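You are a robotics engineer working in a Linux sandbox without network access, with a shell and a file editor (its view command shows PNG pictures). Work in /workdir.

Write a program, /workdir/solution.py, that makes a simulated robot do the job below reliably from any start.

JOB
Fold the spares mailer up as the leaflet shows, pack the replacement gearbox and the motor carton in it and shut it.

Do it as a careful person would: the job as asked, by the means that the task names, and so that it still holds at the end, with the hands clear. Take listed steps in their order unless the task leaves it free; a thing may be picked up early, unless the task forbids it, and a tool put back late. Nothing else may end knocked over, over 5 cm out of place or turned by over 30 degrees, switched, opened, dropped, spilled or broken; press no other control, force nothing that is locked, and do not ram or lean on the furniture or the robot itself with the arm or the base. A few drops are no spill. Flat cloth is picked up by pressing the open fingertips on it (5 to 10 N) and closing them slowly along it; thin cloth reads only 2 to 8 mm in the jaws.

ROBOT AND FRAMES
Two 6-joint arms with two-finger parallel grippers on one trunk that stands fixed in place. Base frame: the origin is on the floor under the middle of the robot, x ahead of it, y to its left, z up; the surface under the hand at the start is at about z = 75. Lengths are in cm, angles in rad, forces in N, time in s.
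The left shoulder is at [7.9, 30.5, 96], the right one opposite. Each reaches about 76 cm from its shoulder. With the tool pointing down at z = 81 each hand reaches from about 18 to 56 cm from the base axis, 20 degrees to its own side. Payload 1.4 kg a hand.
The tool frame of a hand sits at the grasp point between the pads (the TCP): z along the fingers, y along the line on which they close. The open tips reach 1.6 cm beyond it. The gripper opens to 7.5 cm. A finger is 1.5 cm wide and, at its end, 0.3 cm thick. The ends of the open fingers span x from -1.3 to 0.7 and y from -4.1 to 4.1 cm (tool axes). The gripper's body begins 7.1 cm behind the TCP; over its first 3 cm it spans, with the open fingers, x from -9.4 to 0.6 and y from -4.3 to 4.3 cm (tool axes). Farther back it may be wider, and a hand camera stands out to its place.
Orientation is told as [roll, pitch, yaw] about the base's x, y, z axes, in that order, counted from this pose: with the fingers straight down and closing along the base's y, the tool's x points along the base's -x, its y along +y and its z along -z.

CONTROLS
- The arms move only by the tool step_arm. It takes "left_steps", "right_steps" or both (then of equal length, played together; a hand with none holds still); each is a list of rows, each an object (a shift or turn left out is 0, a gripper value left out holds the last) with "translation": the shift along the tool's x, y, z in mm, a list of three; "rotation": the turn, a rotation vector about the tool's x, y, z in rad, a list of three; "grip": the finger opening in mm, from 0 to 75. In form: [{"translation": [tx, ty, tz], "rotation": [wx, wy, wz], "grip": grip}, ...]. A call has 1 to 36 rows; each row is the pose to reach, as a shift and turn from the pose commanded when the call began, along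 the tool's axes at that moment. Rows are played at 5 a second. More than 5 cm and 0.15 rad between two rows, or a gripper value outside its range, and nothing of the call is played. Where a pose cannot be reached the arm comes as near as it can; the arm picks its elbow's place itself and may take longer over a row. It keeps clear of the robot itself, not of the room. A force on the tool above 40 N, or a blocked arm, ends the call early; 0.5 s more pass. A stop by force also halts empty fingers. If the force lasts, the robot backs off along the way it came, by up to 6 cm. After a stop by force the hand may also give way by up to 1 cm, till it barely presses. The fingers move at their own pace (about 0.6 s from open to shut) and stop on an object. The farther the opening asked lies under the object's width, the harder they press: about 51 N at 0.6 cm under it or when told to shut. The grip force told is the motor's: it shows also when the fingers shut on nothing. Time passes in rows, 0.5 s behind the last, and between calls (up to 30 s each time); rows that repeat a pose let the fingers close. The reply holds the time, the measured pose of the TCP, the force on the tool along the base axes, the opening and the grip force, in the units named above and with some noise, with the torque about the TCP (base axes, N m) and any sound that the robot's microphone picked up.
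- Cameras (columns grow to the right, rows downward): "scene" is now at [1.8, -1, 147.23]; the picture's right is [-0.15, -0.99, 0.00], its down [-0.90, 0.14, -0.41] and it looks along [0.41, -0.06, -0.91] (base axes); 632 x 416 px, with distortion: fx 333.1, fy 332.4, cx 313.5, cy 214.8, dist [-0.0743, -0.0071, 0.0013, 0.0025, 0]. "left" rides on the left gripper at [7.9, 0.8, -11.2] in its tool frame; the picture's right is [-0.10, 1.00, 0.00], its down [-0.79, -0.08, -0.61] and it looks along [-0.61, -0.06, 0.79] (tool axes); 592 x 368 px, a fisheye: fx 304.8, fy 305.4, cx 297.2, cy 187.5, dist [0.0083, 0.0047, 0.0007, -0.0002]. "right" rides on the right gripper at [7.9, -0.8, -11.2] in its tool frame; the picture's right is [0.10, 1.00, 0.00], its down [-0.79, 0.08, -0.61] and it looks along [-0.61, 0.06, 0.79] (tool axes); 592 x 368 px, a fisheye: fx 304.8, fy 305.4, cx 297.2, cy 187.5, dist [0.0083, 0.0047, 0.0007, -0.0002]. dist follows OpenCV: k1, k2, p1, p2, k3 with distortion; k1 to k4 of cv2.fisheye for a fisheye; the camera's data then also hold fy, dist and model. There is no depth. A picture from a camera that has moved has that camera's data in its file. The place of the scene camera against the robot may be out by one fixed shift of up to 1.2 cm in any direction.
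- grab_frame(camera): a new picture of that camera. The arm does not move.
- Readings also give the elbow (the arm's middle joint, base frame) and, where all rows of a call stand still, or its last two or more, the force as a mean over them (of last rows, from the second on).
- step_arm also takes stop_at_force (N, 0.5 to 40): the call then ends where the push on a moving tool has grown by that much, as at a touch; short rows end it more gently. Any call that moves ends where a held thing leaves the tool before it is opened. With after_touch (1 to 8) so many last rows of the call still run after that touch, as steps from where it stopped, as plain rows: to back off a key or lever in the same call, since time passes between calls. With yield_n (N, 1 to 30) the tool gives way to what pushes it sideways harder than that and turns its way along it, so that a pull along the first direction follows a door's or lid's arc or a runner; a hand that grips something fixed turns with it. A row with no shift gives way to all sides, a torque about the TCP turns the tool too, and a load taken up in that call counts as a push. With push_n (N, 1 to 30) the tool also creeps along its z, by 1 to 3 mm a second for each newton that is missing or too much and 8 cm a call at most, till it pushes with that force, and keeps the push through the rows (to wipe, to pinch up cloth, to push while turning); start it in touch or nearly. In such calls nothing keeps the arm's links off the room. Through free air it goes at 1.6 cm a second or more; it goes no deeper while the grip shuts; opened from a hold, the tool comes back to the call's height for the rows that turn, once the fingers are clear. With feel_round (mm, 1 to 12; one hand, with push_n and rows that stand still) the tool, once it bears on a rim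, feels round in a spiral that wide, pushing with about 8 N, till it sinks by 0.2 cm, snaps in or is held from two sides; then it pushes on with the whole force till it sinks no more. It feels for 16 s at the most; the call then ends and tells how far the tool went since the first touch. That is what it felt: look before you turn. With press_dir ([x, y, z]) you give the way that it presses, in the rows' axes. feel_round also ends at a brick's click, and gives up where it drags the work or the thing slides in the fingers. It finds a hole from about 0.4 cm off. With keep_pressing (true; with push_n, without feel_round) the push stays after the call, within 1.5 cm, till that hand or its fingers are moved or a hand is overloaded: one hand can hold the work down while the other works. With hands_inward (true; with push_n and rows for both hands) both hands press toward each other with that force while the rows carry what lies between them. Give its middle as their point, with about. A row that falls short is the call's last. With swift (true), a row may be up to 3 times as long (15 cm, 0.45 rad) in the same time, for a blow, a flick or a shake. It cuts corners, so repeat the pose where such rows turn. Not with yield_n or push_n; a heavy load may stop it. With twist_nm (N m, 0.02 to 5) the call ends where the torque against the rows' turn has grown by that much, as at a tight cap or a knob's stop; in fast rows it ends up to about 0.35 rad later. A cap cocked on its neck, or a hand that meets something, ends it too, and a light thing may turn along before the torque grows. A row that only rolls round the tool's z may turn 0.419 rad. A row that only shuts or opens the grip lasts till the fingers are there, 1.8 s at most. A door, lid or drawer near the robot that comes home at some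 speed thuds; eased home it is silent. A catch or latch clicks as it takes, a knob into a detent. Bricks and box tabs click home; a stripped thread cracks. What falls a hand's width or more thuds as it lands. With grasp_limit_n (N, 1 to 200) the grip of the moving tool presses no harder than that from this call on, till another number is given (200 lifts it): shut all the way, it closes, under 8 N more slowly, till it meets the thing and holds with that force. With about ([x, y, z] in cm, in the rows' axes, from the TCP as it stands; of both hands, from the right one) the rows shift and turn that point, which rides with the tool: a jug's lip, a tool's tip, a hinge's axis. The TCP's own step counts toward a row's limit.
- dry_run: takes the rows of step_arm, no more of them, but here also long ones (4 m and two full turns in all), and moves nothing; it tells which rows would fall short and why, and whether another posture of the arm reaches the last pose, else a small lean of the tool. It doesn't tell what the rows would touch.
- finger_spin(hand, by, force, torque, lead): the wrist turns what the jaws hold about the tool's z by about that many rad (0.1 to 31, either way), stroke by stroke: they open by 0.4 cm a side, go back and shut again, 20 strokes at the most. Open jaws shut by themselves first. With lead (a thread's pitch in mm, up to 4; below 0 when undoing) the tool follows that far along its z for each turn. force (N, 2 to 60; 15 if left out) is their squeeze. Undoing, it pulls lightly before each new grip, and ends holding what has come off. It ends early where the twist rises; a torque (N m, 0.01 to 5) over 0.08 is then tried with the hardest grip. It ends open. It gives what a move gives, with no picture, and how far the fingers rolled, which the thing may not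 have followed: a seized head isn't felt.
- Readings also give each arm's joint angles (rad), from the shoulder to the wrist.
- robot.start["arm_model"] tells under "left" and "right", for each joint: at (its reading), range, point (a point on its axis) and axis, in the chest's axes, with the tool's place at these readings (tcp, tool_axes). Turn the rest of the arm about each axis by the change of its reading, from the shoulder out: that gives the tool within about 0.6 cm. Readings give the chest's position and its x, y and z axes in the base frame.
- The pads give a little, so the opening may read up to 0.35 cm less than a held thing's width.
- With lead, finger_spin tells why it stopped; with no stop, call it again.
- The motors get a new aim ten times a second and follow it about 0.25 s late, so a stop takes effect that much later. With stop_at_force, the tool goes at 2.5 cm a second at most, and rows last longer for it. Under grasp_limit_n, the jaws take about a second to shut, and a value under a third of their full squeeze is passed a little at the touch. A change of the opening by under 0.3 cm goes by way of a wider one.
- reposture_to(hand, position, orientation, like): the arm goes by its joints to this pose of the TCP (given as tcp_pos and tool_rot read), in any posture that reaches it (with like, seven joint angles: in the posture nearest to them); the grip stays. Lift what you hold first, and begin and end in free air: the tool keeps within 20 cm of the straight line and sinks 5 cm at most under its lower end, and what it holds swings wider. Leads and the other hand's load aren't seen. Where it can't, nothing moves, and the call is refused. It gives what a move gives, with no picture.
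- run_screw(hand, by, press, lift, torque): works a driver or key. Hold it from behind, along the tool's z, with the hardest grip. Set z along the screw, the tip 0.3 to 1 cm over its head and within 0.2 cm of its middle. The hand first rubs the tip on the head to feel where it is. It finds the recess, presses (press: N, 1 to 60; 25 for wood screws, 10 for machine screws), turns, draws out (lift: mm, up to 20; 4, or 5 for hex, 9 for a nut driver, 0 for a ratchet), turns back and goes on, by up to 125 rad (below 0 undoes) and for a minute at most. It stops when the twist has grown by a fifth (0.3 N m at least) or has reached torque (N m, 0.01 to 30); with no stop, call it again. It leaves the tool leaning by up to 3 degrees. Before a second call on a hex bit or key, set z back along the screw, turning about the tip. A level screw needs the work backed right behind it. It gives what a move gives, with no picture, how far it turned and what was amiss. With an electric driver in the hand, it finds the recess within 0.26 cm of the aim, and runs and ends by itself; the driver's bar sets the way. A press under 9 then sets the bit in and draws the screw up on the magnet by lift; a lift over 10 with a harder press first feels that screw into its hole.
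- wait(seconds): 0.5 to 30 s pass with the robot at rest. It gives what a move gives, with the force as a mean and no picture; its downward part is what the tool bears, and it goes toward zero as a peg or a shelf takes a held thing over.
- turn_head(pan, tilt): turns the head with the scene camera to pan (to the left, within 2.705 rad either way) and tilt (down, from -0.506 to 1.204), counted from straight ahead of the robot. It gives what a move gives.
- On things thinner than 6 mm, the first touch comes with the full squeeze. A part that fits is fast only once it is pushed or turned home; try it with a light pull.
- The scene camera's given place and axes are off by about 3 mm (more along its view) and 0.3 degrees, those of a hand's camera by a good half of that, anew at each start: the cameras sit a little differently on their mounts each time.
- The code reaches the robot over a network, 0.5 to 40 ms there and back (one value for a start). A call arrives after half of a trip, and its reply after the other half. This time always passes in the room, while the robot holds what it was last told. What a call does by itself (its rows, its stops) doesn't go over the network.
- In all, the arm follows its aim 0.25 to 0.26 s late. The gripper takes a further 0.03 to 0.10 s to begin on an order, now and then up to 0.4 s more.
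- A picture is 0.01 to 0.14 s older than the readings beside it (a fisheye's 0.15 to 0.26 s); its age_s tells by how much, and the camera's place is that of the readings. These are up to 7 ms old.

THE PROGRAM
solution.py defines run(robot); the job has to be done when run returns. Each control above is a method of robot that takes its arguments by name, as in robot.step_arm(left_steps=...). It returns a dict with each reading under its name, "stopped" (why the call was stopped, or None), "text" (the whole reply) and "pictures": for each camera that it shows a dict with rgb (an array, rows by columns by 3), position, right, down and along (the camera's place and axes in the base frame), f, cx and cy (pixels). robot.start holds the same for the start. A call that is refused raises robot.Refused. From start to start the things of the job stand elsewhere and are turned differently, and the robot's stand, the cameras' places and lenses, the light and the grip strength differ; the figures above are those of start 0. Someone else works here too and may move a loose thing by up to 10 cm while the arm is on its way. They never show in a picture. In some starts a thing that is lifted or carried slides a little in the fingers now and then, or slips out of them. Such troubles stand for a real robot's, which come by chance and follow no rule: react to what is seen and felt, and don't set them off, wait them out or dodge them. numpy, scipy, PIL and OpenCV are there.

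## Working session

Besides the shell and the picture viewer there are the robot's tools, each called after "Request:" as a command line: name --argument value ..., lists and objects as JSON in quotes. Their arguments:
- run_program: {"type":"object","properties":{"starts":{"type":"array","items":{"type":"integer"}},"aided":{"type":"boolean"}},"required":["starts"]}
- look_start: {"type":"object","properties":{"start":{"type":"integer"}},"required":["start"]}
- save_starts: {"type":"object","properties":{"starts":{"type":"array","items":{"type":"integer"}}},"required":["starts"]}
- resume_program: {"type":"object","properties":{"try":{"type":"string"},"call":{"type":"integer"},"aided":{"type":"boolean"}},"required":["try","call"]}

Start 0 reads:
t: 0.0
left_tcp_pos: [30.45, 37.9, 96.12]
left_tool_rot: [0.003, 0.011, 0.002]
left_force: [-0.3, -0.4, 0.2]
left_torque: [0.02, 0.02, 0.01]
left_width: 7.5
left_grip_force: 0.0
left_joint angles: [-0.264, 0.113, 0.0, 1.782, 1.255, 1.576, -0.262]
left_elbow: [10.82, 31.31, 122.2]
right_tcp_pos: [33.28, -29.25, 98.84]
right_tool_rot: [0.007, -0.003, 0.0]
right_force: [-1.0, -0.3, 0.3]
right_torque: [0.01, 0.01, -0.02]
right_width: 7.5
right_grip_force: 0.1
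right_joint angles: [0.019, 0.166, 0.0, 1.611, 1.36, 1.564, 0.019]
right_elbow: [12.39, -29.89, 122.03]
chest position: [0.03, -0.01, 95.98]
chest axes: [[1.0, 0.0, 0.0], [0.0, 1.0, 0.0], [0.0, 0.0, 1.0]]
head pan, tilt: [-0.155, 1.147]
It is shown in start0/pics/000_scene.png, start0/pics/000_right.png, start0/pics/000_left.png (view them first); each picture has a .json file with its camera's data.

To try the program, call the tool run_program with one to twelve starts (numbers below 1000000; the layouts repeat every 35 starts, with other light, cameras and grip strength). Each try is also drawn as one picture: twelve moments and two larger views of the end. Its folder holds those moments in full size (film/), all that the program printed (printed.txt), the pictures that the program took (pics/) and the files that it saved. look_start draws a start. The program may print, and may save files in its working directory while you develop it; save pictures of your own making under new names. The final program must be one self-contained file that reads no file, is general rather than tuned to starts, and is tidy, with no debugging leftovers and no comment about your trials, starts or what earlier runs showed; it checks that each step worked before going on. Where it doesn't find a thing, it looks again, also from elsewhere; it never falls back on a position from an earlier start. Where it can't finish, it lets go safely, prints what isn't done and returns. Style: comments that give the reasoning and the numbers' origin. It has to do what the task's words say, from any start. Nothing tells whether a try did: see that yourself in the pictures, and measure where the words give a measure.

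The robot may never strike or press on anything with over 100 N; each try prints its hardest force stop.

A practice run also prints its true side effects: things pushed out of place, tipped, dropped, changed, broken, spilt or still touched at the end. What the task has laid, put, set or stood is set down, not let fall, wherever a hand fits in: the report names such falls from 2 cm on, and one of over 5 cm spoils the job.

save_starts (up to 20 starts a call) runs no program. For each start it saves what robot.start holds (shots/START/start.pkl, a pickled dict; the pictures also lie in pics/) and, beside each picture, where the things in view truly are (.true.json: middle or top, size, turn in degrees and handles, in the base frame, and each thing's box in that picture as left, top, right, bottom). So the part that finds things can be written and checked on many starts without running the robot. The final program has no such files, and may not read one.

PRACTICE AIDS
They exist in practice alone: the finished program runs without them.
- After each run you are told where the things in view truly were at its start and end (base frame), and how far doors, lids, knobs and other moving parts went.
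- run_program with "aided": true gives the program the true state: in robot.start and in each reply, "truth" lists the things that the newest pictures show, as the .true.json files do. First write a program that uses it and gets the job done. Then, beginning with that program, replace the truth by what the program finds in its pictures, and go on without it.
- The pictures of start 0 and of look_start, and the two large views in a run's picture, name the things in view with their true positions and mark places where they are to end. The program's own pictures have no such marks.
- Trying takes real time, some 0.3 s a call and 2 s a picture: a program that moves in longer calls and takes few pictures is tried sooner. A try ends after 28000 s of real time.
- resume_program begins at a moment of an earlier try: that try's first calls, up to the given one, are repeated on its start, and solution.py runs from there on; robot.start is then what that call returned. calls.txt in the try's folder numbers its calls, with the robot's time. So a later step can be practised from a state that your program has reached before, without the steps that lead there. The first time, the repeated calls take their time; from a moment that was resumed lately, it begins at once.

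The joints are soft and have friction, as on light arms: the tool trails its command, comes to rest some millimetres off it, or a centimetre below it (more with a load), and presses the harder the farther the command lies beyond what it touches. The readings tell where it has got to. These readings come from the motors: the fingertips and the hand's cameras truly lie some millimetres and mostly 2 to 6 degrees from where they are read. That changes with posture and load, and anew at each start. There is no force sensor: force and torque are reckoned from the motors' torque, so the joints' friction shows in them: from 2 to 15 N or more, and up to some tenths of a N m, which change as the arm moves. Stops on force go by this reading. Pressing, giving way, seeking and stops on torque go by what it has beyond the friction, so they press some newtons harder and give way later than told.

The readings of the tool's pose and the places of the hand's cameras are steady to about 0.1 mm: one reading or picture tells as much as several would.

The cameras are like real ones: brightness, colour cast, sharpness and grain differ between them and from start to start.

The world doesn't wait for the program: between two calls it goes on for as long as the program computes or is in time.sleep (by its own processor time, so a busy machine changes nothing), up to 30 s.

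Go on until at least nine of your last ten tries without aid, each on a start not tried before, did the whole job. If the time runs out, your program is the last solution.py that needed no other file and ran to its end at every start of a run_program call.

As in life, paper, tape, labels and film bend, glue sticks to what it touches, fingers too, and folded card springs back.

```bash
cd /workdir && ls -laR . | head -50 && cat start0/pics/*.json && nproc && free -g
```

```text
.:
total 16
drwxr-xr-x  4 agent agent 4096 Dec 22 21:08 .
drwxr-xr-x 22 root  root  4096 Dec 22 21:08 ..
drwxr-xr-x  2 agent agent 4096 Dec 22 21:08 pics
drwxr-xr-x  3 agent agent 4096 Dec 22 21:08 start0

./pics:
total 8
drwxr-xr-x 2 agent agent 4096 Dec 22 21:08 .
drwxr-xr-x 4 agent agent 4096 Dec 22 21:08 ..

./start0:
total 12
drwxr-xr-x 3 agent agent 4096 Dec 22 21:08 .
drwxr-xr-x 4 agent agent 4096 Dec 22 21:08 ..
drwxr-xr-x 2 agent agent 4096 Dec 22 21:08 pics

./start0/pics:
total 1004
drwxr-xr-x 2 agent agent   4096 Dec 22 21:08 .
drwxr-xr-x 3 agent agent   4096 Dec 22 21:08 ..
-rw-r--r-- 1 agent agent    271 Jan  1  1970 000_left.json
-rw-r--r-- 1 agent agent 265044 Jan  1  1970 000_left.png
-rw-r--r-- 1 agent agent    272 Jan  1  1970 000_right.json
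-rw-r--r-- 1 agent agent 335017 Jan  1  1970 000_right.png
-rw-r--r-- 1 agent agent    272 Jan  1  1970 000_scene.json
-rw-r--r-- 1 agent agent 402130 Jan  1  1970 000_scene.png
{"position": [22.73, 38.58, 107.5], "right": [0.0962, 0.9954, 0.0007], "down": [0.7932, -0.0771, 0.604], "along": [0.6013, -0.0575, -0.7969], "f": 304.8, "cx": 297.2, "cy": 187.5, "fy": 305.4, "dist": [0.0083, 0.0047, 0.0007, -0.0002], "model": "fisheye", "age_s": 0.205}{"position": [25.35, -30.09, 110.04], "right": [-0.0971, 0.9953, 0.0047], "down": [0.7843, 0.0736, 0.616], "along": [0.6128, 0.0635, -0.7877], "f": 304.8, "cx": 297.2, "cy": 187.5, "fy": 305.4, "dist": [0.0083, 0.0047, 0.0007, -0.0002], "model": "fisheye", "age_s": 0.193}{"position": [1.8, -1.0, 147.23], "right": [-0.155, -0.9879, 0.0], "down": [-0.9001, 0.1413, -0.4121], "along": [0.4071, -0.0639, -0.9112], "f": 333.1, "cx": 313.5, "cy": 214.8, "fy": 332.4, "dist": [-0.0743, -0.0071, 0.0013, 0.0025, 0], "model": "radial", "age_s": 0.039}2
               total        used        free      shared  buff/cache   available
Mem:               3           0           3           0           0           3
Swap:              0           0           0
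```

View /workdir/start0/pics/000_scene.png

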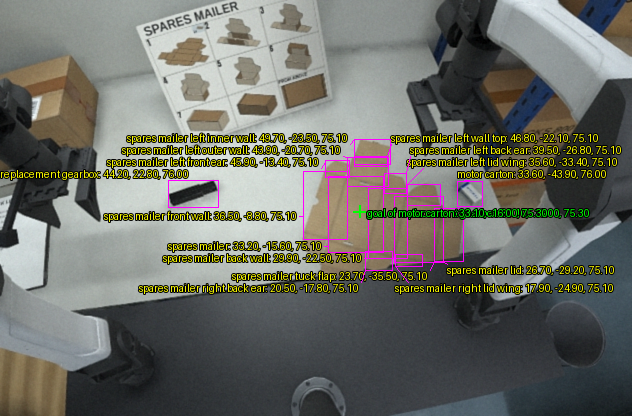

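View /workdir/start0/pics/000_right.png

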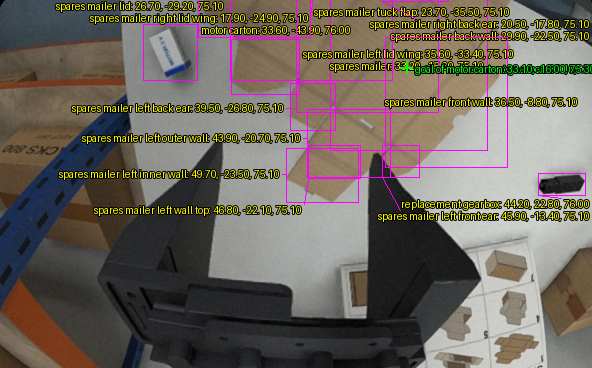

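View /workdir/start0/pics/000_left.png

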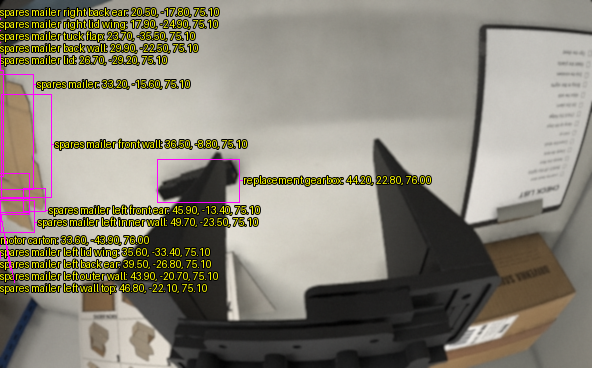

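Request:
save_starts --starts '[0,1,2,3,4,5,6,7,8,9,10,11,12,13,14,15,16,17,18,19]'

```text
shots/0: start.pkl, pics/000_scene.true.json, pics/000_right.true.json, pics/000_left.true.json
shots/1: start.pkl, pics/000_scene.true.json, pics/000_right.true.json, pics/000_left.true.json
shots/2: start.pkl, pics/000_scene.true.json, pics/000_right.true.json, pics/000_left.true.json
shots/3: start.pkl, pics/000_scene.true.json, pics/000_right.true.json, pics/000_left.true.json
shots/4: start.pkl, pics/000_scene.true.json, pics/000_right.true.json, pics/000_left.true.json
shots/5: start.pkl, pics/000_scene.true.json, pics/000_right.true.json, pics/000_left.true.json
shots/6: start.pkl, pics/000_scene.true.json, pics/000_right.true.json, pics/000_left.true.json
shots/7: start.pkl, pics/000_scene.true.json, pics/000_right.true.json, pics/000_left.true.json
shots/8: start.pkl, pics/000_scene.true.json, pics/000_right.true.json, pics/000_left.true.json
shots/9: start.pkl, pics/000_scene.true.json, pics/000_right.true.json, pics/000_left.true.json
shots/10: start.pkl, pics/000_scene.true.json, pics/000_right.true.json, pics/000_left.true.json
shots/11: start.pkl, pics/000_scene.true.json, pics/000_right.true.json, pics/000_left.true.json
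shots/12: start.pkl, pics/000_scene.true.json, pics/000_right.true.json, pics/000_left.true.json
shots/13: start.pkl, pics/000_scene.true.json, pics/000_right.true.json, pics/000_left.true.json
shots/14: start.pkl, pics/000_scene.true.json, pics/000_right.true.json, pics/000_left.true.json
shots/15: start.pkl, pics/000_scene.true.json, pics/000_right.true.json, pics/000_left.true.json
shots/16: start.pkl, pics/000_scene.true.json, pics/000_right.true.json, pics/000_left.true.json
shots/17: start.pkl, pics/000_scene.true.json, pics/000_right.true.json, pics/000_left.true.json
shots/18: start.pkl, pics/000_scene.true.json, pics/000_right.true.json, pics/000_left.true.json
shots/19: start.pkl, pics/000_scene.true.json, pics/000_right.true.json, pics/000_left.true.json
```

Request:
save_starts --starts '[20,21,22,23,24,25,26,27,28,29,30,31,32,33,34]'

```text
shots/20: start.pkl, pics/000_scene.true.json, pics/000_right.true.json, pics/000_left.true.json
shots/21: start.pkl, pics/000_scene.true.json, pics/000_right.true.json, pics/000_left.true.json
shots/22: start.pkl, pics/000_scene.true.json, pics/000_right.true.json, pics/000_left.true.json
shots/23: start.pkl, pics/000_scene.true.json, pics/000_right.true.json, pics/000_left.true.json
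shots/24: start.pkl, pics/000_scene.true.json, pics/000_right.true.json, pics/000_left.true.json
shots/25: start.pkl, pics/000_scene.true.json, pics/000_right.true.json, pics/000_left.true.json
shots/26: start.pkl, pics/000_scene.true.json, pics/000_right.true.json, pics/000_left.true.json
shots/27: start.pkl, pics/000_scene.true.json, pics/000_right.true.json, pics/000_left.true.json
shots/28: start.pkl, pics/000_scene.true.json, pics/000_right.true.json, pics/000_left.true.json
shots/29: start.pkl, pics/000_scene.true.json, pics/000_right.true.json, pics/000_left.true.json
shots/30: start.pkl, pics/000_scene.true.json, pics/000_right.true.json, pics/000_left.true.json
shots/31: start.pkl, pics/000_scene.true.json, pics/000_right.true.json, pics/000_left.true.json
shots/32: start.pkl, pics/000_scene.true.json, pics/000_right.true.json, pics/000_left.true.json
shots/33: start.pkl, pics/000_scene.true.json, pics/000_right.true.json, pics/000_left.true.json
shots/34: start.pkl, pics/000_scene.true.json, pics/000_right.true.json, pics/000_left.true.json
```

```bash
cd /workdir && ls shots/0 shots/0/pics && cat shots/0/pics/000_scene.true.json && python3 -c "
import pickle
d=pickle.load(open('shots/0/start.pkl','rb'))
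for k,v in d.items():
    if k=='pictures':
        for c,p in v.items(): print(c,{a:(b if a!='rgb' else b.shape) for a,b in p.items()})
    else: print(k,':',v)
"; python3 -V; pip list 2>/dev/null
```

```text
shots/0:
pics
start.pkl

shots/0/pics:
000_left.json
000_left.png
000_left.true.json
000_right.json
000_right.png
000_right.true.json
000_scene.json
000_scene.png
000_scene.true.json
{"time_s": 0.0, "things": [{"name": "spares mailer", "centre": [33.2, -15.6, 75.1], "size": [17.6, 9.3, 0.3], "yaw": 154.0, "tilt": 0, "foot_top_z": [75.0, 75.3], "box": [328, 176, 383, 252]}, {"name": "replacement gearbox", "centre": [44.2, 22.8, 76.0], "size": [11.4, 2.6, 2.1], "yaw": -78.0, "tilt": 0, "foot_top_z": [75.0, 77.1], "box": [168, 180, 218, 207]}, {"name": "spares mailer inside", "top": [33.1, -16.0, 75.3], "size": [13.2, 6.6], "yaw": 154.0}, {"name": "motor carton", "centre": [33.6, -43.9, 76.0], "size": [5.2, 2.8, 2.0], "yaw": -156.0, "tilt": 0, "foot_top_z": [75.0, 77.0], "box": [457, 181, 482, 206]}, {"name": "spares mailer left lid wing", "centre": [35.6, -33.4, 75.1], "handles": [[37.1, -35.1, 75.1]], "moves": "turns", "axis": [-0.43, -0.9, 0.0], "pivot": [33.7, -32.3, 75.1], "now": 0.0, "shut_open": [90.0, 0.0], "box": [407, 184, 440, 205]}, {"name": "spares mailer lid", "centre": [26.7, -29.2, 75.1], "moves": "turns", "axis": [-0.9, 0.43, 0.0], "pivot": [28.7, -25.1, 75.1], "now": -0.0, "shut_open": [90.0, 0.0], "box": [394, 196, 443, 262]}, {"name": "spares mailer left back ear", "centre": [39.5, -26.8, 75.1], "handles": [[40.9, -27.1, 75.1]], "moves": "turns", "axis": [-0.43, -0.9, 0.0], "pivot": [37.6, -26.2, 75.1], "now": 0.0, "shut_open": [90.0, 0.0], "box": [384, 173, 406, 193]}, {"name": "spares mailer back wall", "centre": [29.9, -22.5, 75.1], "moves": "turns",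 "axis": [-0.9, 0.43, 0.0], "pivot": [31.2, -19.8, 75.1], "now": -0.0, "shut_open": [90.0, 0.0], "box": [368, 188, 407, 258]}, {"name": "spares mailer tuck flap", "centre": [23.7, -35.5, 75.1], "handles": [[22.9, -37.2, 75.1]], "moves": "turns", "axis": [-0.9, 0.43, 0.0], "pivot": [24.8, -33.2, 75.1], "now": -0.0, "shut_open": [90.0, 0.0], "box": [434, 208, 463, 261]}, {"name": "spares mailer left outer wall", "centre": [43.9, -20.7, 75.1], "moves": "turns", "axis": [-0.43, -0.9, 0.0], "pivot": [41.2, -19.4, 75.1], "now": -0.0, "shut_open": [90.0, 0.0], "box": [347, 157, 388, 186]}, {"name": "spares mailer left wall top", "centre": [46.8, -22.1, 75.1], "moves": "turns", "axis": [-0.43, -0.9, 0.0], "pivot": [46.5, -22.0, 75.1], "now": -0.0, "shut_open": [90.0, 0.0], "box": [354, 156, 387, 166]}, {"name": "spares mailer right lid wing", "centre": [17.9, -24.9, 75.1], "handles": [[15.6, -24.8, 75.1]], "moves": "turns", "axis": [0.43, 0.9, 0.0], "pivot": [19.9, -25.7, 75.1], "now": 0.0, "shut_open": [90.0, 0.0], "box": [395, 254, 422, 266]}, {"name": "spares mailer right back ear", "centre": [20.5, -17.8, 75.1], "handles": [[19.4, -16.8, 75.1]], "moves": "turns", "axis": [0.43, 0.9, 0.0], "pivot": [22.3, -18.9, 75.1], "now": 0.0, "shut_open": [90.0, 0.0], "box": [365, 251, 392, 270]}, {"name": "spares mailer left inner wall", "centre": [49.7, -23.5, 75.1], "handles": [[51.6, -24.4, 75.1]], "moves": "turns", "axis": [-0.43, -0.9, 0.0], "pivot": [47.1, -22.3, 75.1], "now": -0.0, "shut_open": [90.0, 0.0], "box": [354, 139, 390, 164]}, {"name": "spares mailer left front ear", "centre": [45.9, -13.4, 75.1], "handles": [[47.0, -14.4, 75.1]], "moves": "turns", "axis": [-0.43, -0.9, 0.0], "pivot": [44.2, -12.3, 75.1], "now": -0.0, "shut_open": [90.0, 0.0], "box": [325, 160, 349, 177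]}, {"name": "spares mailer front wall", "centre": [36.5, -8.8, 75.1], "moves": "turns", "axis": [0.9, -0.43, 0.0], "pivot": [35.2, -11.4, 75.1], "now": 0.0, "shut_open": [90.0, 0.0], "box": [303, 171, 347, 239]}]}stopped : None
text : t: 0.0
left_tcp_pos: [30.45, 37.9, 96.12]
left_tool_rot: [0.003, 0.011, 0.002]
left_force: [-0.3, -0.4, 0.2]
left_torque: [0.02, 0.02, 0.01]
left_width: 7.5
left_grip_force: 0.0
left_joint angles: [-0.264, 0.113, 0.0, 1.782, 1.255, 1.576, -0.262]
left_elbow: [10.82, 31.31, 122.2]
right_tcp_pos: [33.28, -29.25, 98.84]
right_tool_rot: [0.007, -0.003, 0.0]
right_force: [-1.0, -0.3, 0.3]
right_torque: [0.01, 0.01, -0.02]
right_width: 7.5
right_grip_force: 0.1
right_joint angles: [0.019, 0.166, 0.0, 1.611, 1.36, 1.564, 0.019]
right_elbow: [12.39, -29.89, 122.03]
chest position: [0.03, -0.01, 95.98]
chest axes: [[1.0, 0.0, 0.0], [0.0, 1.0, 0.0], [0.0, 0.0, 1.0]]
head pan, tilt: [-0.155, 1.147]
t : 0.0
left_tcp_pos : [30.45, 37.9, 96.12]
left_tool_rot : [0.003, 0.011, 0.002]
left_force : [-0.3, -0.4, 0.2]
left_torque : [0.02, 0.02, 0.01]
left_width : 7.5
left_grip_force : 0.0
left_joint angles : [-0.264, 0.113, 0.0, 1.782, 1.255, 1.576, -0.262]
left_elbow : [10.82, 31.31, 122.2]
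right_tcp_pos : [33.28, -29.25, 98.84]
right_tool_rot : [0.007, -0.003, 0.0]
right_force : [-1.0, -0.3, 0.3]
right_torque : [0.01, 0.01, -0.02]
right_width : 7.5
right_grip_force : 0.1
right_joint angles : [0.019, 0.166, 0.0, 1.611, 1.36, 1.564, 0.019]
right_elbow : [12.39, -29.89, 122.03]
chest position : [0.03, -0.01, 95.98]
chest axes : [[1.0, 0.0, 0.0], [0.0, 1.0, 0.0], [0.0, 0.0, 1.0]]
head pan, tilt : [-0.155, 1.147]
scene {'position': array([  1.8 ,  -1.  , 147.23]), 'right': array([-0.155 , -0.9879,  0.    ]), 'down': array([-0.9001,  0.1413, -0.4121]), 'along': array([ 0.4071, -0.0639, -0.9112]), 'f': 333.1, 'cx': 313.5, 'cy': 214.8, 'fy': 332.4, 'dist': array([-0.0743, -0.0071,  0.0013,  0.0025,  0.    ]), 'model': 'radial', 'age_s': 0.039, 'rgb': (416, 632, 3)}
right {'position': array([ 25.35, -30.09, 110.04]), 'right': array([-0.0971,  0.9953,  0.0047]), 'down': array([0.7843, 0.0736, 0.616 ]), 'along': array([ 0.6128,  0.0635, -0.7877]), 'f': 304.8, 'cx': 297.2, 'cy': 187.5, 'fy': 305.4, 'dist': array([ 0.0083,  0.0047,  0.0007, -0.0002]), 'model': 'fisheye', 'age_s': 0.193, 'rgb': (368, 592, 3)}
left {'position': array([ 22.73,  38.58, 107.5 ]), 'right': array([9.620e-02, 9.954e-01, 7.000e-04]), 'down': array([ 0.7932, -0.0771,  0.604 ]), 'along': array([ 0.6013, -0.0575, -0.7969]), 'f': 304.8, 'cx': 297.2, 'cy': 187.5, 'fy': 305.4, 'dist': array([ 0.0083,  0.0047,  0.0007, -0.0002]), 'model': 'fisheye', 'age_s': 0.205, 'rgb': (368, 592, 3)}
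arm_model : {'left': {'at': [-0.26389, 0.11362, 0.0, 1.78128, 1.25576, 1.57656, -0.26197], 'range': [[-2.58309, 3.01942], [-1.53589, 2.05949], [0.0, 0.0], [0.03491, 3.05433], [-1.53589, 1.53589], [0.03491, 3.10669], [-2.05949, 2.05949]], 'point': [[6.0, 30.0, -4.09], [7.93, 30.52, 0.0], [7.93, 30.52, 0.0], [10.82, 31.3, 26.23], [35.09, 37.86, 24.12], [38.83, 38.87, 16.68], [34.98, 37.85, 13.19]], 'axis': [[0.0, 0.0, -1.0], [-0.2608, 0.9654, 0.0], [0.0, 0.0, 0.0], [-0.2608, 0.9654, 0.0], [-0.2608, 0.9654, 0.0], [0.9653, 0.2608, -0.009], [0.0102, -0.0032, 0.9999]], 'slides': [False, False, False, False, False, False, False], 'tcp': [30.45, 37.89, 0.13], 'tool_axes': [[-0.9999, -0.0019, 0.0102], [-0.0018, 1.0, 0.0033], [-0.0102, 0.0032, -0.9999]]}, 'right': {'at': [0.02007, 0.16633, 0.0, 1.61129, 1.35961, 1.56434, 0.0199], 'range': [[-2.58309, 3.01942], [-1.53589, 2.05949], [0.0, 0.0], [0.03491, 3.05433], [-1.53589, 1.53589], [0.03491, 3.10669], [-2.05949, 2.05949]], 'point': [[6.0, -30.0, -4.09], [8.0, -29.96, 0.0], [8.0, -29.96, 0.0], [12.37, -29.87, 26.04], [37.57, -29.36, 26.88], [41.56, -29.29, 19.49], [37.62, -29.34, 15.95]], 'axis': [[0.0, 0.0, 1.0], [-0.0201, 0.9998, 0.0], [0.0, 0.0, 0.0], [-0.0201, 0.9998, 0.0], [-0.0201, 0.9998, 0.0], [-0.9998, -0.0201, -0.0043], [0.0042, 0.0065, -1.0]], 'slides': [False, False, False, False, False, False, False], 'tcp': [33.28, -29.26, 2.83], 'tool_axes': [[-1.0, -0.0002, -0.0042], [-0.0002, 1.0, 0.0065], [0.0042, 0.0065, -1.0]]}}
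Python 3.13.15
```

```bash
cd /workdir && python3 -c "
import numpy, scipy, PIL, cv2; print(numpy.__version__, scipy.__version__, PIL.__version__, cv2.__version__)
try:
    import matplotlib; print('mpl')
except Exception as e: print(e)
try:
    import mujoco; print('mj')
except Exception as e: print(e)
"; which gcc g++ cc; mkdir -p tmp; python3 -c "
import pickle,json,numpy as np,cv2
for s in range(35):
    d=pickle.load(open(f'shots/{s}/start.pkl','rb'))
    T={}
    for c in ['scene','left','right']:
        for t in json.load(open(f'shots/{s}/pics/000_{c}.true.json'))['things']: T[t['name']]=t
    o=f'{s:2d} '
    for n in T:
        if n.startswith('spares mailer ') and n!='spares mailer inside': continue
        t=T[n]
        if n.endswith('inside'): o+=f' in{t[\"size\"]}'
        else: o+=f' | {n[:8]} {t[\"centre\"]} {t[\"size\"]} {t[\"yaw\"]}'
    print(o)
ims=[pickle.load(open(f'shots/{s}/start.pkl','rb'))['pictures']['scene']['rgb'] for s in range(35)]
print(set(i.shape for i in ims))
ims=[cv2.resize(i,(632,416)) for i in ims]+[np.zeros((416,632,3),np.uint8)]
for k in range(4):
    g=np.vstack([np.hstack(ims[k*9+r*3:k*9+r*3+3]) for r in range(3)])
    cv2.imwrite(f'tmp/grid{k}.png',g[...,::-1])
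cv2.imwrite('tmp/s0.png',cv2.resize(ims[0],None,fx=3,fy=3,interpolation=cv2.INTER_CUBIC)[...,::-1])
"
```

```text
2.3.5 1.16.1 12.3.0 4.12.0
No module named 'matplotlib'
mj
 0  | spares m [33.2, -15.6, 75.1] [17.6, 9.3, 0.3] 154.0 | replacem [44.2, 22.8, 76.0] [11.4, 2.6, 2.1] -78.0 in[13.2, 6.6] | motor ca [33.6, -43.9, 76.0] [5.2, 2.8, 2.0] -156.0
 1  | spares m [46.6, 8.8, 75.1] [17.6, 9.3, 0.3] -93.0 | replacem [57.3, 32.6, 76.0] [11.4, 2.6, 2.1] 154.0 in[13.2, 6.6] | motor ca [53.3, -35.0, 76.0] [5.2, 2.8, 2.0] 53.0 | packing  [3.0, 73.0, 79.0] [20.0, 14.0, 6.0] 3.0 | clipboar [55.5, 81.0, 75.9] [22.8, 32.0, 1.8] -84.0
 2  | spares m [46.0, -7.8, 75.1] [17.6, 9.3, 0.3] -12.0 | replacem [43.7, 30.2, 76.0] [11.4, 2.6, 2.1] -153.0 in[13.2, 6.6] | motor ca [50.8, -25.0, 76.0] [5.2, 2.8, 2.0] 167.0which: no gcc in (/usr/local/sbin:/usr/local/bin:/usr/sbin:/usr/bin:/sbin:/bin)
which: no g++ in (/usr/local/sbin:/usr/local/bin:/usr/sbin:/usr/bin:/sbin:/bin)
which: no cc in (/usr/local/sbin:/usr/local/bin:/usr/sbin:/usr/bin:/sbin:/bin)
Traceback (most recent call last):
  File "<string>", line 13, in <module>
    else: o+=f' | {n[:8]} {t["centre"]} {t["size"]} {t["yaw"]}'
                                         ~^^^^^^^^
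KeyError: 'size'
```

View /workdir/tmp/s0.png

```text
The path /workdir/tmp/s0.png does not exist. Please provide a valid path.
```

View /workdir/tmp/grid0.png

```text
The path /workdir/tmp/grid0.png does not exist. Please provide a valid path.
```

```bash
cd /workdir && python3 -c "
import pickle,json,numpy as np,cv2
for s in range(35):
    d=pickle.load(open(f'shots/{s}/start.pkl','rb'))
    T={}
    for c in ['scene','left','right']:
        for t in json.load(open(f'shots/{s}/pics/000_{c}.true.json'))['things']: T[t['name']]=t
    o=f'{s:2d} '
    for n in T:
        if n.startswith('spares mailer '): continue
        t=T[n]
        o+=f' | {n[:12]} {t.get(\"centre\")} {t.get(\"size\")} {t.get(\"yaw\")}'
    print(o, d['head pan, tilt'], d['chest position'])
ims=[pickle.load(open(f'shots/{s}/start.pkl','rb'))['pictures']['scene']['rgb'] for s in range(35)]
print(set(i.shape for i in ims))
ims=[cv2.resize(i,(632,416)) for i in ims]+[np.zeros((416,632,3),np.uint8)]
for k in range(4):
    g=np.vstack([np.hstack(ims[k*9+r*3:k*9+r*3+3]) for r in range(3)])
    cv2.imwrite(f'tmp/grid{k}.png',g[...,::-1])
cv2.imwrite('tmp/s0.png',cv2.resize(ims[0],None,fx=3,fy=3,interpolation=cv2.INTER_CUBIC)[...,::-1])
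"
```

```text
 0  | spares maile [33.2, -15.6, 75.1] [17.6, 9.3, 0.3] 154.0 | replacement  [44.2, 22.8, 76.0] [11.4, 2.6, 2.1] -78.0 | motor carton [33.6, -43.9, 76.0] [5.2, 2.8, 2.0] -156.0 [-0.155, 1.147] [0.03, -0.01, 95.98]
 1  | spares maile [46.6, 8.8, 75.1] [17.6, 9.3, 0.3] -93.0 | replacement  [57.3, 32.6, 76.0] [11.4, 2.6, 2.1] 154.0 | motor carton [53.3, -35.0, 76.0] [5.2, 2.8, 2.0] 53.0 | packing box [3.0, 73.0, 79.0] [20.0, 14.0, 6.0] 3.0 | clipboard [55.5, 81.0, 75.9] [22.8, 32.0, 1.8] -84.0 [0.065, 0.77] [0.01, -0.01, 95.98]
 2  | spares maile [46.0, -7.8, 75.1] [17.6, 9.3, 0.3] -12.0 | replacement  [43.7, 30.2, 76.0] [11.4, 2.6, 2.1] -153.0 | motor carton [50.8, -25.0, 76.0] [5.2, 2.8, 2.0] 167.0 [0.049, 1.047] [0.03, 0.01, 96.01]
 3  | spares maile [45.5, -6.8, 75.1] [17.6, 9.3, 0.3] -86.0 | replacement  [62.4, 14.2, 76.0] [11.4, 2.6, 2.1] -137.0 | motor carton [56.8, -23.5, 76.0] [5.2, 2.8, 2.0] -128.0 | packing box [3.0, 63.0, 79.0] [20.0, 14.0, 6.0] 3.0 | packing box  [2.5, 72.0, 89.0] None None [-0.323, 1.127] [0.02, -0.01, 96.0]
 4  | spares maile [46.8, 17.5, 75.1] [17.6, 9.3, 0.3] -99.0 | replacement  [51.3, 46.2, 76.0] [11.4, 2.6, 2.1] -50.0 | motor carton [57.0, -23.5, 76.0] [5.2, 2.8, 2.0] 174.0 [0.398, 0.969] [0.01, -0.01, 96.0]
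 5  | spares maile [47.5, 0.9, 75.1] [17.6, 9.3, 0.3] -53.0 | replacement  [46.3, 30.6, 76.0] [11.4, 2.6, 2.1] 145.0 | motor carton [49.5, -35.0, 76.0] [5.2, 2.8, 2.0] -99.0 [0.101, 0.946] [0.01, 0.0, 96.0]
 6  | spares maile [47.6, -5.0, 75.1] [17.6, 9.3, 0.3] -65.0 | replacement  [59.5, 19.9, 76.0] [11.4, 2.6, 2.1] -18.0 | motor carton [41.7, -31.9, 76.0] [5.2, 2.8, 2.0] -96.0 [-0.131, 0.976] [0.01, -0.01, 96.0]
 7  | spares maile [42.1, -0.5, 75.1] [17.6, 9.3, 0.3] -25.0 | replacement  [33.1, 49.5, 76.0] [11.4, 2.6, 2.1] 170.0 | motor carton [32.4, -18.2, 76.0] [5.2, 2.8, 2.0] 41.0 [0.442, 1.134] [0.01, -0.01, 96.0]
 8  | spares maile [44.3, -7.6, 75.1] [17.6, 9.3, 0.3] 18.0 | replacement  [36.2, 24.4, 76.0] [11.4, 2.6, 2.1] -156.0 | motor carton [26.4, -35.1, 76.0] [5.2, 2.8, 2.0] -43.0 [0.18, 0.946] [0.01, -0.01, 95.99]
 9  | spares maile [42.8, -5.8, 75.1] [17.6, 9.3, 0.3] -8.0 | replacement  [40.0, 34.4, 76.0] [11.4, 2.6, 2.1] -135.0 | motor carton [39.2, -35.6, 76.0] [5.2, 2.8, 2.0] 145.0 [0.012, 1.068] [0.01, 0.0, 95.99]
10  | spares maile [47.6, 2.3, 75.1] [17.6, 9.3, 0.3] -95.0 | replacement  [57.2, 41.5, 76.0] [11.4, 2.6, 2.1] -157.0 | motor carton [62.4, -22.6, 76.0] [5.2, 2.8, 2.0] 107.0 | packing box [3.0, 73.0, 79.0] [20.0, 14.0, 6.0] 3.0 | packing box  [2.5, 82.0, 89.0] None None [-0.077, 1.007] [-0.02, -0.01, 96.0]
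11  | spares maile [47.4, -5.8, 75.1] [17.6, 9.3, 0.3] -139.0 | replacement  [49.4, 38.7, 76.0] [11.4, 2.6, 2.1] 166.0 | motor carton [61.3, -41.2, 76.0] [5.2, 2.8, 2.0] 12.0 | packing box [3.0, 63.0, 79.0] [20.0, 14.0, 6.0] 3.0 | packing box  [2.5, 72.0, 89.0] None None | clipboard [55.5, 71.0, 75.9] [22.8, 32.0, 1.8] -84.0 [0.037, 0.932] [-0.01, -0.01, 95.99]
12  | spares maile [37.8, -5.9, 75.1] [17.6, 9.3, 0.3] -80.0 | replacement  [28.2, 34.2, 76.0] [11.4, 2.6, 2.1] -94.0 | motor carton [24.6, -21.1, 76.0] [5.2, 2.8, 2.0] -100.0 [0.115, 1.161] [0.01, -0.01, 96.0]
13  | spares maile [35.3, -8.1, 75.1] [17.6, 9.3, 0.3] 166.0 | replacement  [32.3, 19.0, 76.0] [11.4, 2.6, 2.1] 24.0 | motor carton [20.6, -37.5, 76.0] [5.2, 2.8, 2.0] 146.0 [-0.346, 1.173] [0.01, -0.01, 96.0]
14  | spares maile [47.4, 10.4, 75.1] [17.6, 9.3, 0.3] 55.0 | replacement  [54.7, 32.2, 76.0] [11.4, 2.6, 2.1] 27.0 | motor carton [53.1, -19.2, 76.0] [5.2, 2.8, 2.0] -107.0 | packing box [-2.0, 68.0, 79.0] [20.0, 14.0, 6.0] 3.0 | packing box  [-2.5, 77.0, 89.0] None None | clipboard [50.5, 76.0, 75.9] [22.8, 32.0, 1.8] -84.0 [0.358, 1.114] [0.01, 0.01, 96.03]
15  | spares maile [48.0, -2.7, 75.1] [17.6, 9.3, 0.3] 146.0 | replacement  [40.0, 35.8, 76.0] [11.4, 2.6, 2.1] 109.0 | motor carton [38.9, -39.8, 76.0] [5.2, 2.8, 2.0] -100.0 [0.035, 1.035] [-0.01, -0.01, 96.01]
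16  | spares maile [46.4, 1.2, 75.1] [17.6, 9.3, 0.3] -162.0 | replacement  [48.2, 24.6, 76.0] [11.4, 2.6, 2.1] -179.0 | motor carton [32.5, -15.9, 76.0] [5.2, 2.8, 2.0] -170.0 [-0.143, 1.134] [0.01, 0.01, 95.99]
17  | spares maile [39.4, -12.2, 75.1] [17.6, 9.3, 0.3] -147.0 | replacement  [31.6, 19.3, 76.0] [11.4, 2.6, 2.1] -82.0 | motor carton [34.1, -44.3, 76.0] [5.2, 2.8, 2.0] 36.0 [-0.368, 1.148] [0.02, -0.0, 96.0]
18  | spares maile [39.0, -1.1, 75.1] [17.6, 9.3, 0.3] 84.0 | replacement  [46.5, 38.8, 76.0] [11.4, 2.6, 2.1] 106.0 | motor carton [33.8, -30.8, 76.0] [5.2, 2.8, 2.0] 41.0 [0.07, 1.066] [0.0, -0.01, 96.01]
19  | spares maile [46.6, -19.8, 75.1] [17.6, 9.3, 0.3] 24.0 | replacement  [41.3, 16.0, 76.0] [11.4, 2.6, 2.1] -11.0 | motor carton [48.6, -37.1, 76.0] [5.2, 2.8, 2.0] -33.0 [0.014, 0.986] [-0.0, 0.01, 95.99]
20  | spares maile [45.4, -6.0, 75.1] [17.6, 9.3, 0.3] -132.0 | replacement  [48.3, 34.1, 76.0] [11.4, 2.6, 2.1] 163.0 | motor carton [47.4, -35.4, 76.0] [5.2, 2.8, 2.0] -173.0 [0.066, 1.058] [0.01, -0.01, 96.0]
21  | spares maile [42.3, -1.6, 75.1] [17.6, 9.3, 0.3] 152.0 | replacement  [42.1, 39.3, 76.0] [11.4, 2.6, 2.1] 67.0 | motor carton [44.7, -31.2, 76.0] [5.2, 2.8, 2.0] 62.0 [0.086, 1.077] [0.02, -0.0, 96.0]
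22  | spares maile [50.5, 13.9, 75.1] [17.6, 9.3, 0.3] 140.0 | replacement  [41.8, 47.2, 76.0] [11.4, 2.6, 2.1] -78.0 | motor carton [44.6, -25.8, 76.0] [5.2, 2.8, 2.0] 116.0 [0.206, 1.028] [0.0, -0.01, 96.01]
23  | spares maile [25.4, -14.8, 75.1] [17.6, 9.3, 0.3] -113.0 | replacement  [22.0, 15.8, 76.0] [11.4, 2.6, 2.1] 65.0 | motor carton [30.3, -37.8, 76.0] [5.2, 2.8, 2.0] -33.0 [-0.051, 1.018] [-0.02, -0.02, 96.0]
24  | spares maile [37.6, -1.3, 75.1] [17.6, 9.3, 0.3] -107.0 | replacement  [55.8, 15.9, 76.0] [11.4, 2.6, 2.1] 77.0 | motor carton [53.0, -25.1, 76.0] [5.2, 2.8, 2.0] 6.0 | clipboard [45.5, 71.0, 75.9] [22.8, 32.0, 1.8] -84.0 | packing box [-7.0, 63.0, 79.0] [20.0, 14.0, 6.0] 3.0 | packing box  [-7.5, 72.0, 89.0] None None [0.113, 1.192] [0.01, -0.01, 96.02]
25  | spares maile [39.4, 2.1, 75.1] [17.6, 9.3, 0.3] -110.0 | replacement  [51.7, 26.4, 76.0] [11.4, 2.6, 2.1] 125.0 | motor carton [59.4, -18.1, 76.0] [5.2, 2.8, 2.0] -113.0 | clipboard [45.5, 76.0, 75.9] [22.8, 32.0, 1.8] -84.0 | packing box [-7.0, 68.0, 79.0] [20.0, 14.0, 6.0] 3.0 [0.185, 0.922] [0.01, 0.0, 96.0]
26  | spares maile [39.5, -11.5, 75.1] [17.6, 9.3, 0.3] 55.0 | replacement  [32.6, 22.1, 76.0] [11.4, 2.6, 2.1] 137.0 | motor carton [34.7, -42.1, 76.0] [5.2, 2.8, 2.0] 3.0 [-0.157, 0.953] [-0.0, 0.01, 96.0]
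27  | spares maile [30.5, -19.9, 75.1] [17.6, 9.3, 0.3] -174.0 | replacement  [33.0, 9.0, 76.0] [11.4, 2.6, 2.1] 102.0 | motor carton [41.9, -48.2, 76.0] [5.2, 2.8, 2.0] -166.0 [-0.232, 1.07] [-0.01, -0.01, 96.0]
28  | spares maile [30.6, -6.0, 75.1] [17.6, 9.3, 0.3] -64.0 | replacement  [49.3, 17.7, 76.0] [11.4, 2.6, 2.1] -33.0 | motor carton [45.4, -34.4, 76.0] [5.2, 2.8, 2.0] 125.0 [-0.012, 1.11] [0.01, -0.0, 96.01]
29  | spares maile [39.5, -19.2, 75.1] [17.6, 9.3, 0.3] -121.0 | replacement  [37.3, 4.3, 76.0] [11.4, 2.6, 2.1] -29.0 | motor carton [50.5, -46.1, 76.0] [5.2, 2.8, 2.0] 72.0 [-0.433, 1.059] [0.01, -0.01, 96.0]
30  | spares maile [39.6, 2.0, 75.1] [17.6, 9.3, 0.3] -20.0 | replacement  [35.9, 38.8, 76.0] [11.4, 2.6, 2.1] -97.0 | motor carton [31.5, -11.8, 76.0] [5.2, 2.8, 2.0] -51.0 [0.251, 1.117] [-0.01, -0.01, 95.99]
31  | spares maile [45.7, 17.6, 75.1] [17.6, 9.3, 0.3] -134.0 | replacement  [45.8, 35.8, 76.0] [11.4, 2.6, 2.1] -157.0 | motor carton [41.4, -9.5, 76.0] [5.2, 2.8, 2.0] 146.0 [0.246, 1.168] [0.01, -0.03, 96.0]
32  | spares maile [45.7, 11.2, 75.1] [17.6, 9.3, 0.3] -124.0 | replacement  [36.4, 30.0, 76.0] [11.4, 2.6, 2.1] -160.0 | motor carton [39.6, -17.4, 76.0] [5.2, 2.8, 2.0] -36.0 [0.243, 1.103] [-0.01, -0.01, 96.01]
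33  | spares maile [40.7, 4.6, 75.1] [17.6, 9.3, 0.3] -82.0 | replacement  [45.7, 29.4, 76.0] [11.4, 2.6, 2.1] -69.0 | motor carton [29.8, -10.0, 76.0] [5.2, 2.8, 2.0] -40.0 [0.241, 1.11] [-0.0, 0.01, 95.99]
34  | spares maile [36.2, -10.7, 75.1] [17.6, 9.3, 0.3] -145.0 | replacement  [46.1, 23.2, 76.0] [11.4, 2.6, 2.1] -29.0 | motor carton [31.0, -39.9, 76.0] [5.2, 2.8, 2.0] 43.0 [-0.248, 1.136] [-0.01, -0.0, 96.01]
{(416, 632, 3)}
```

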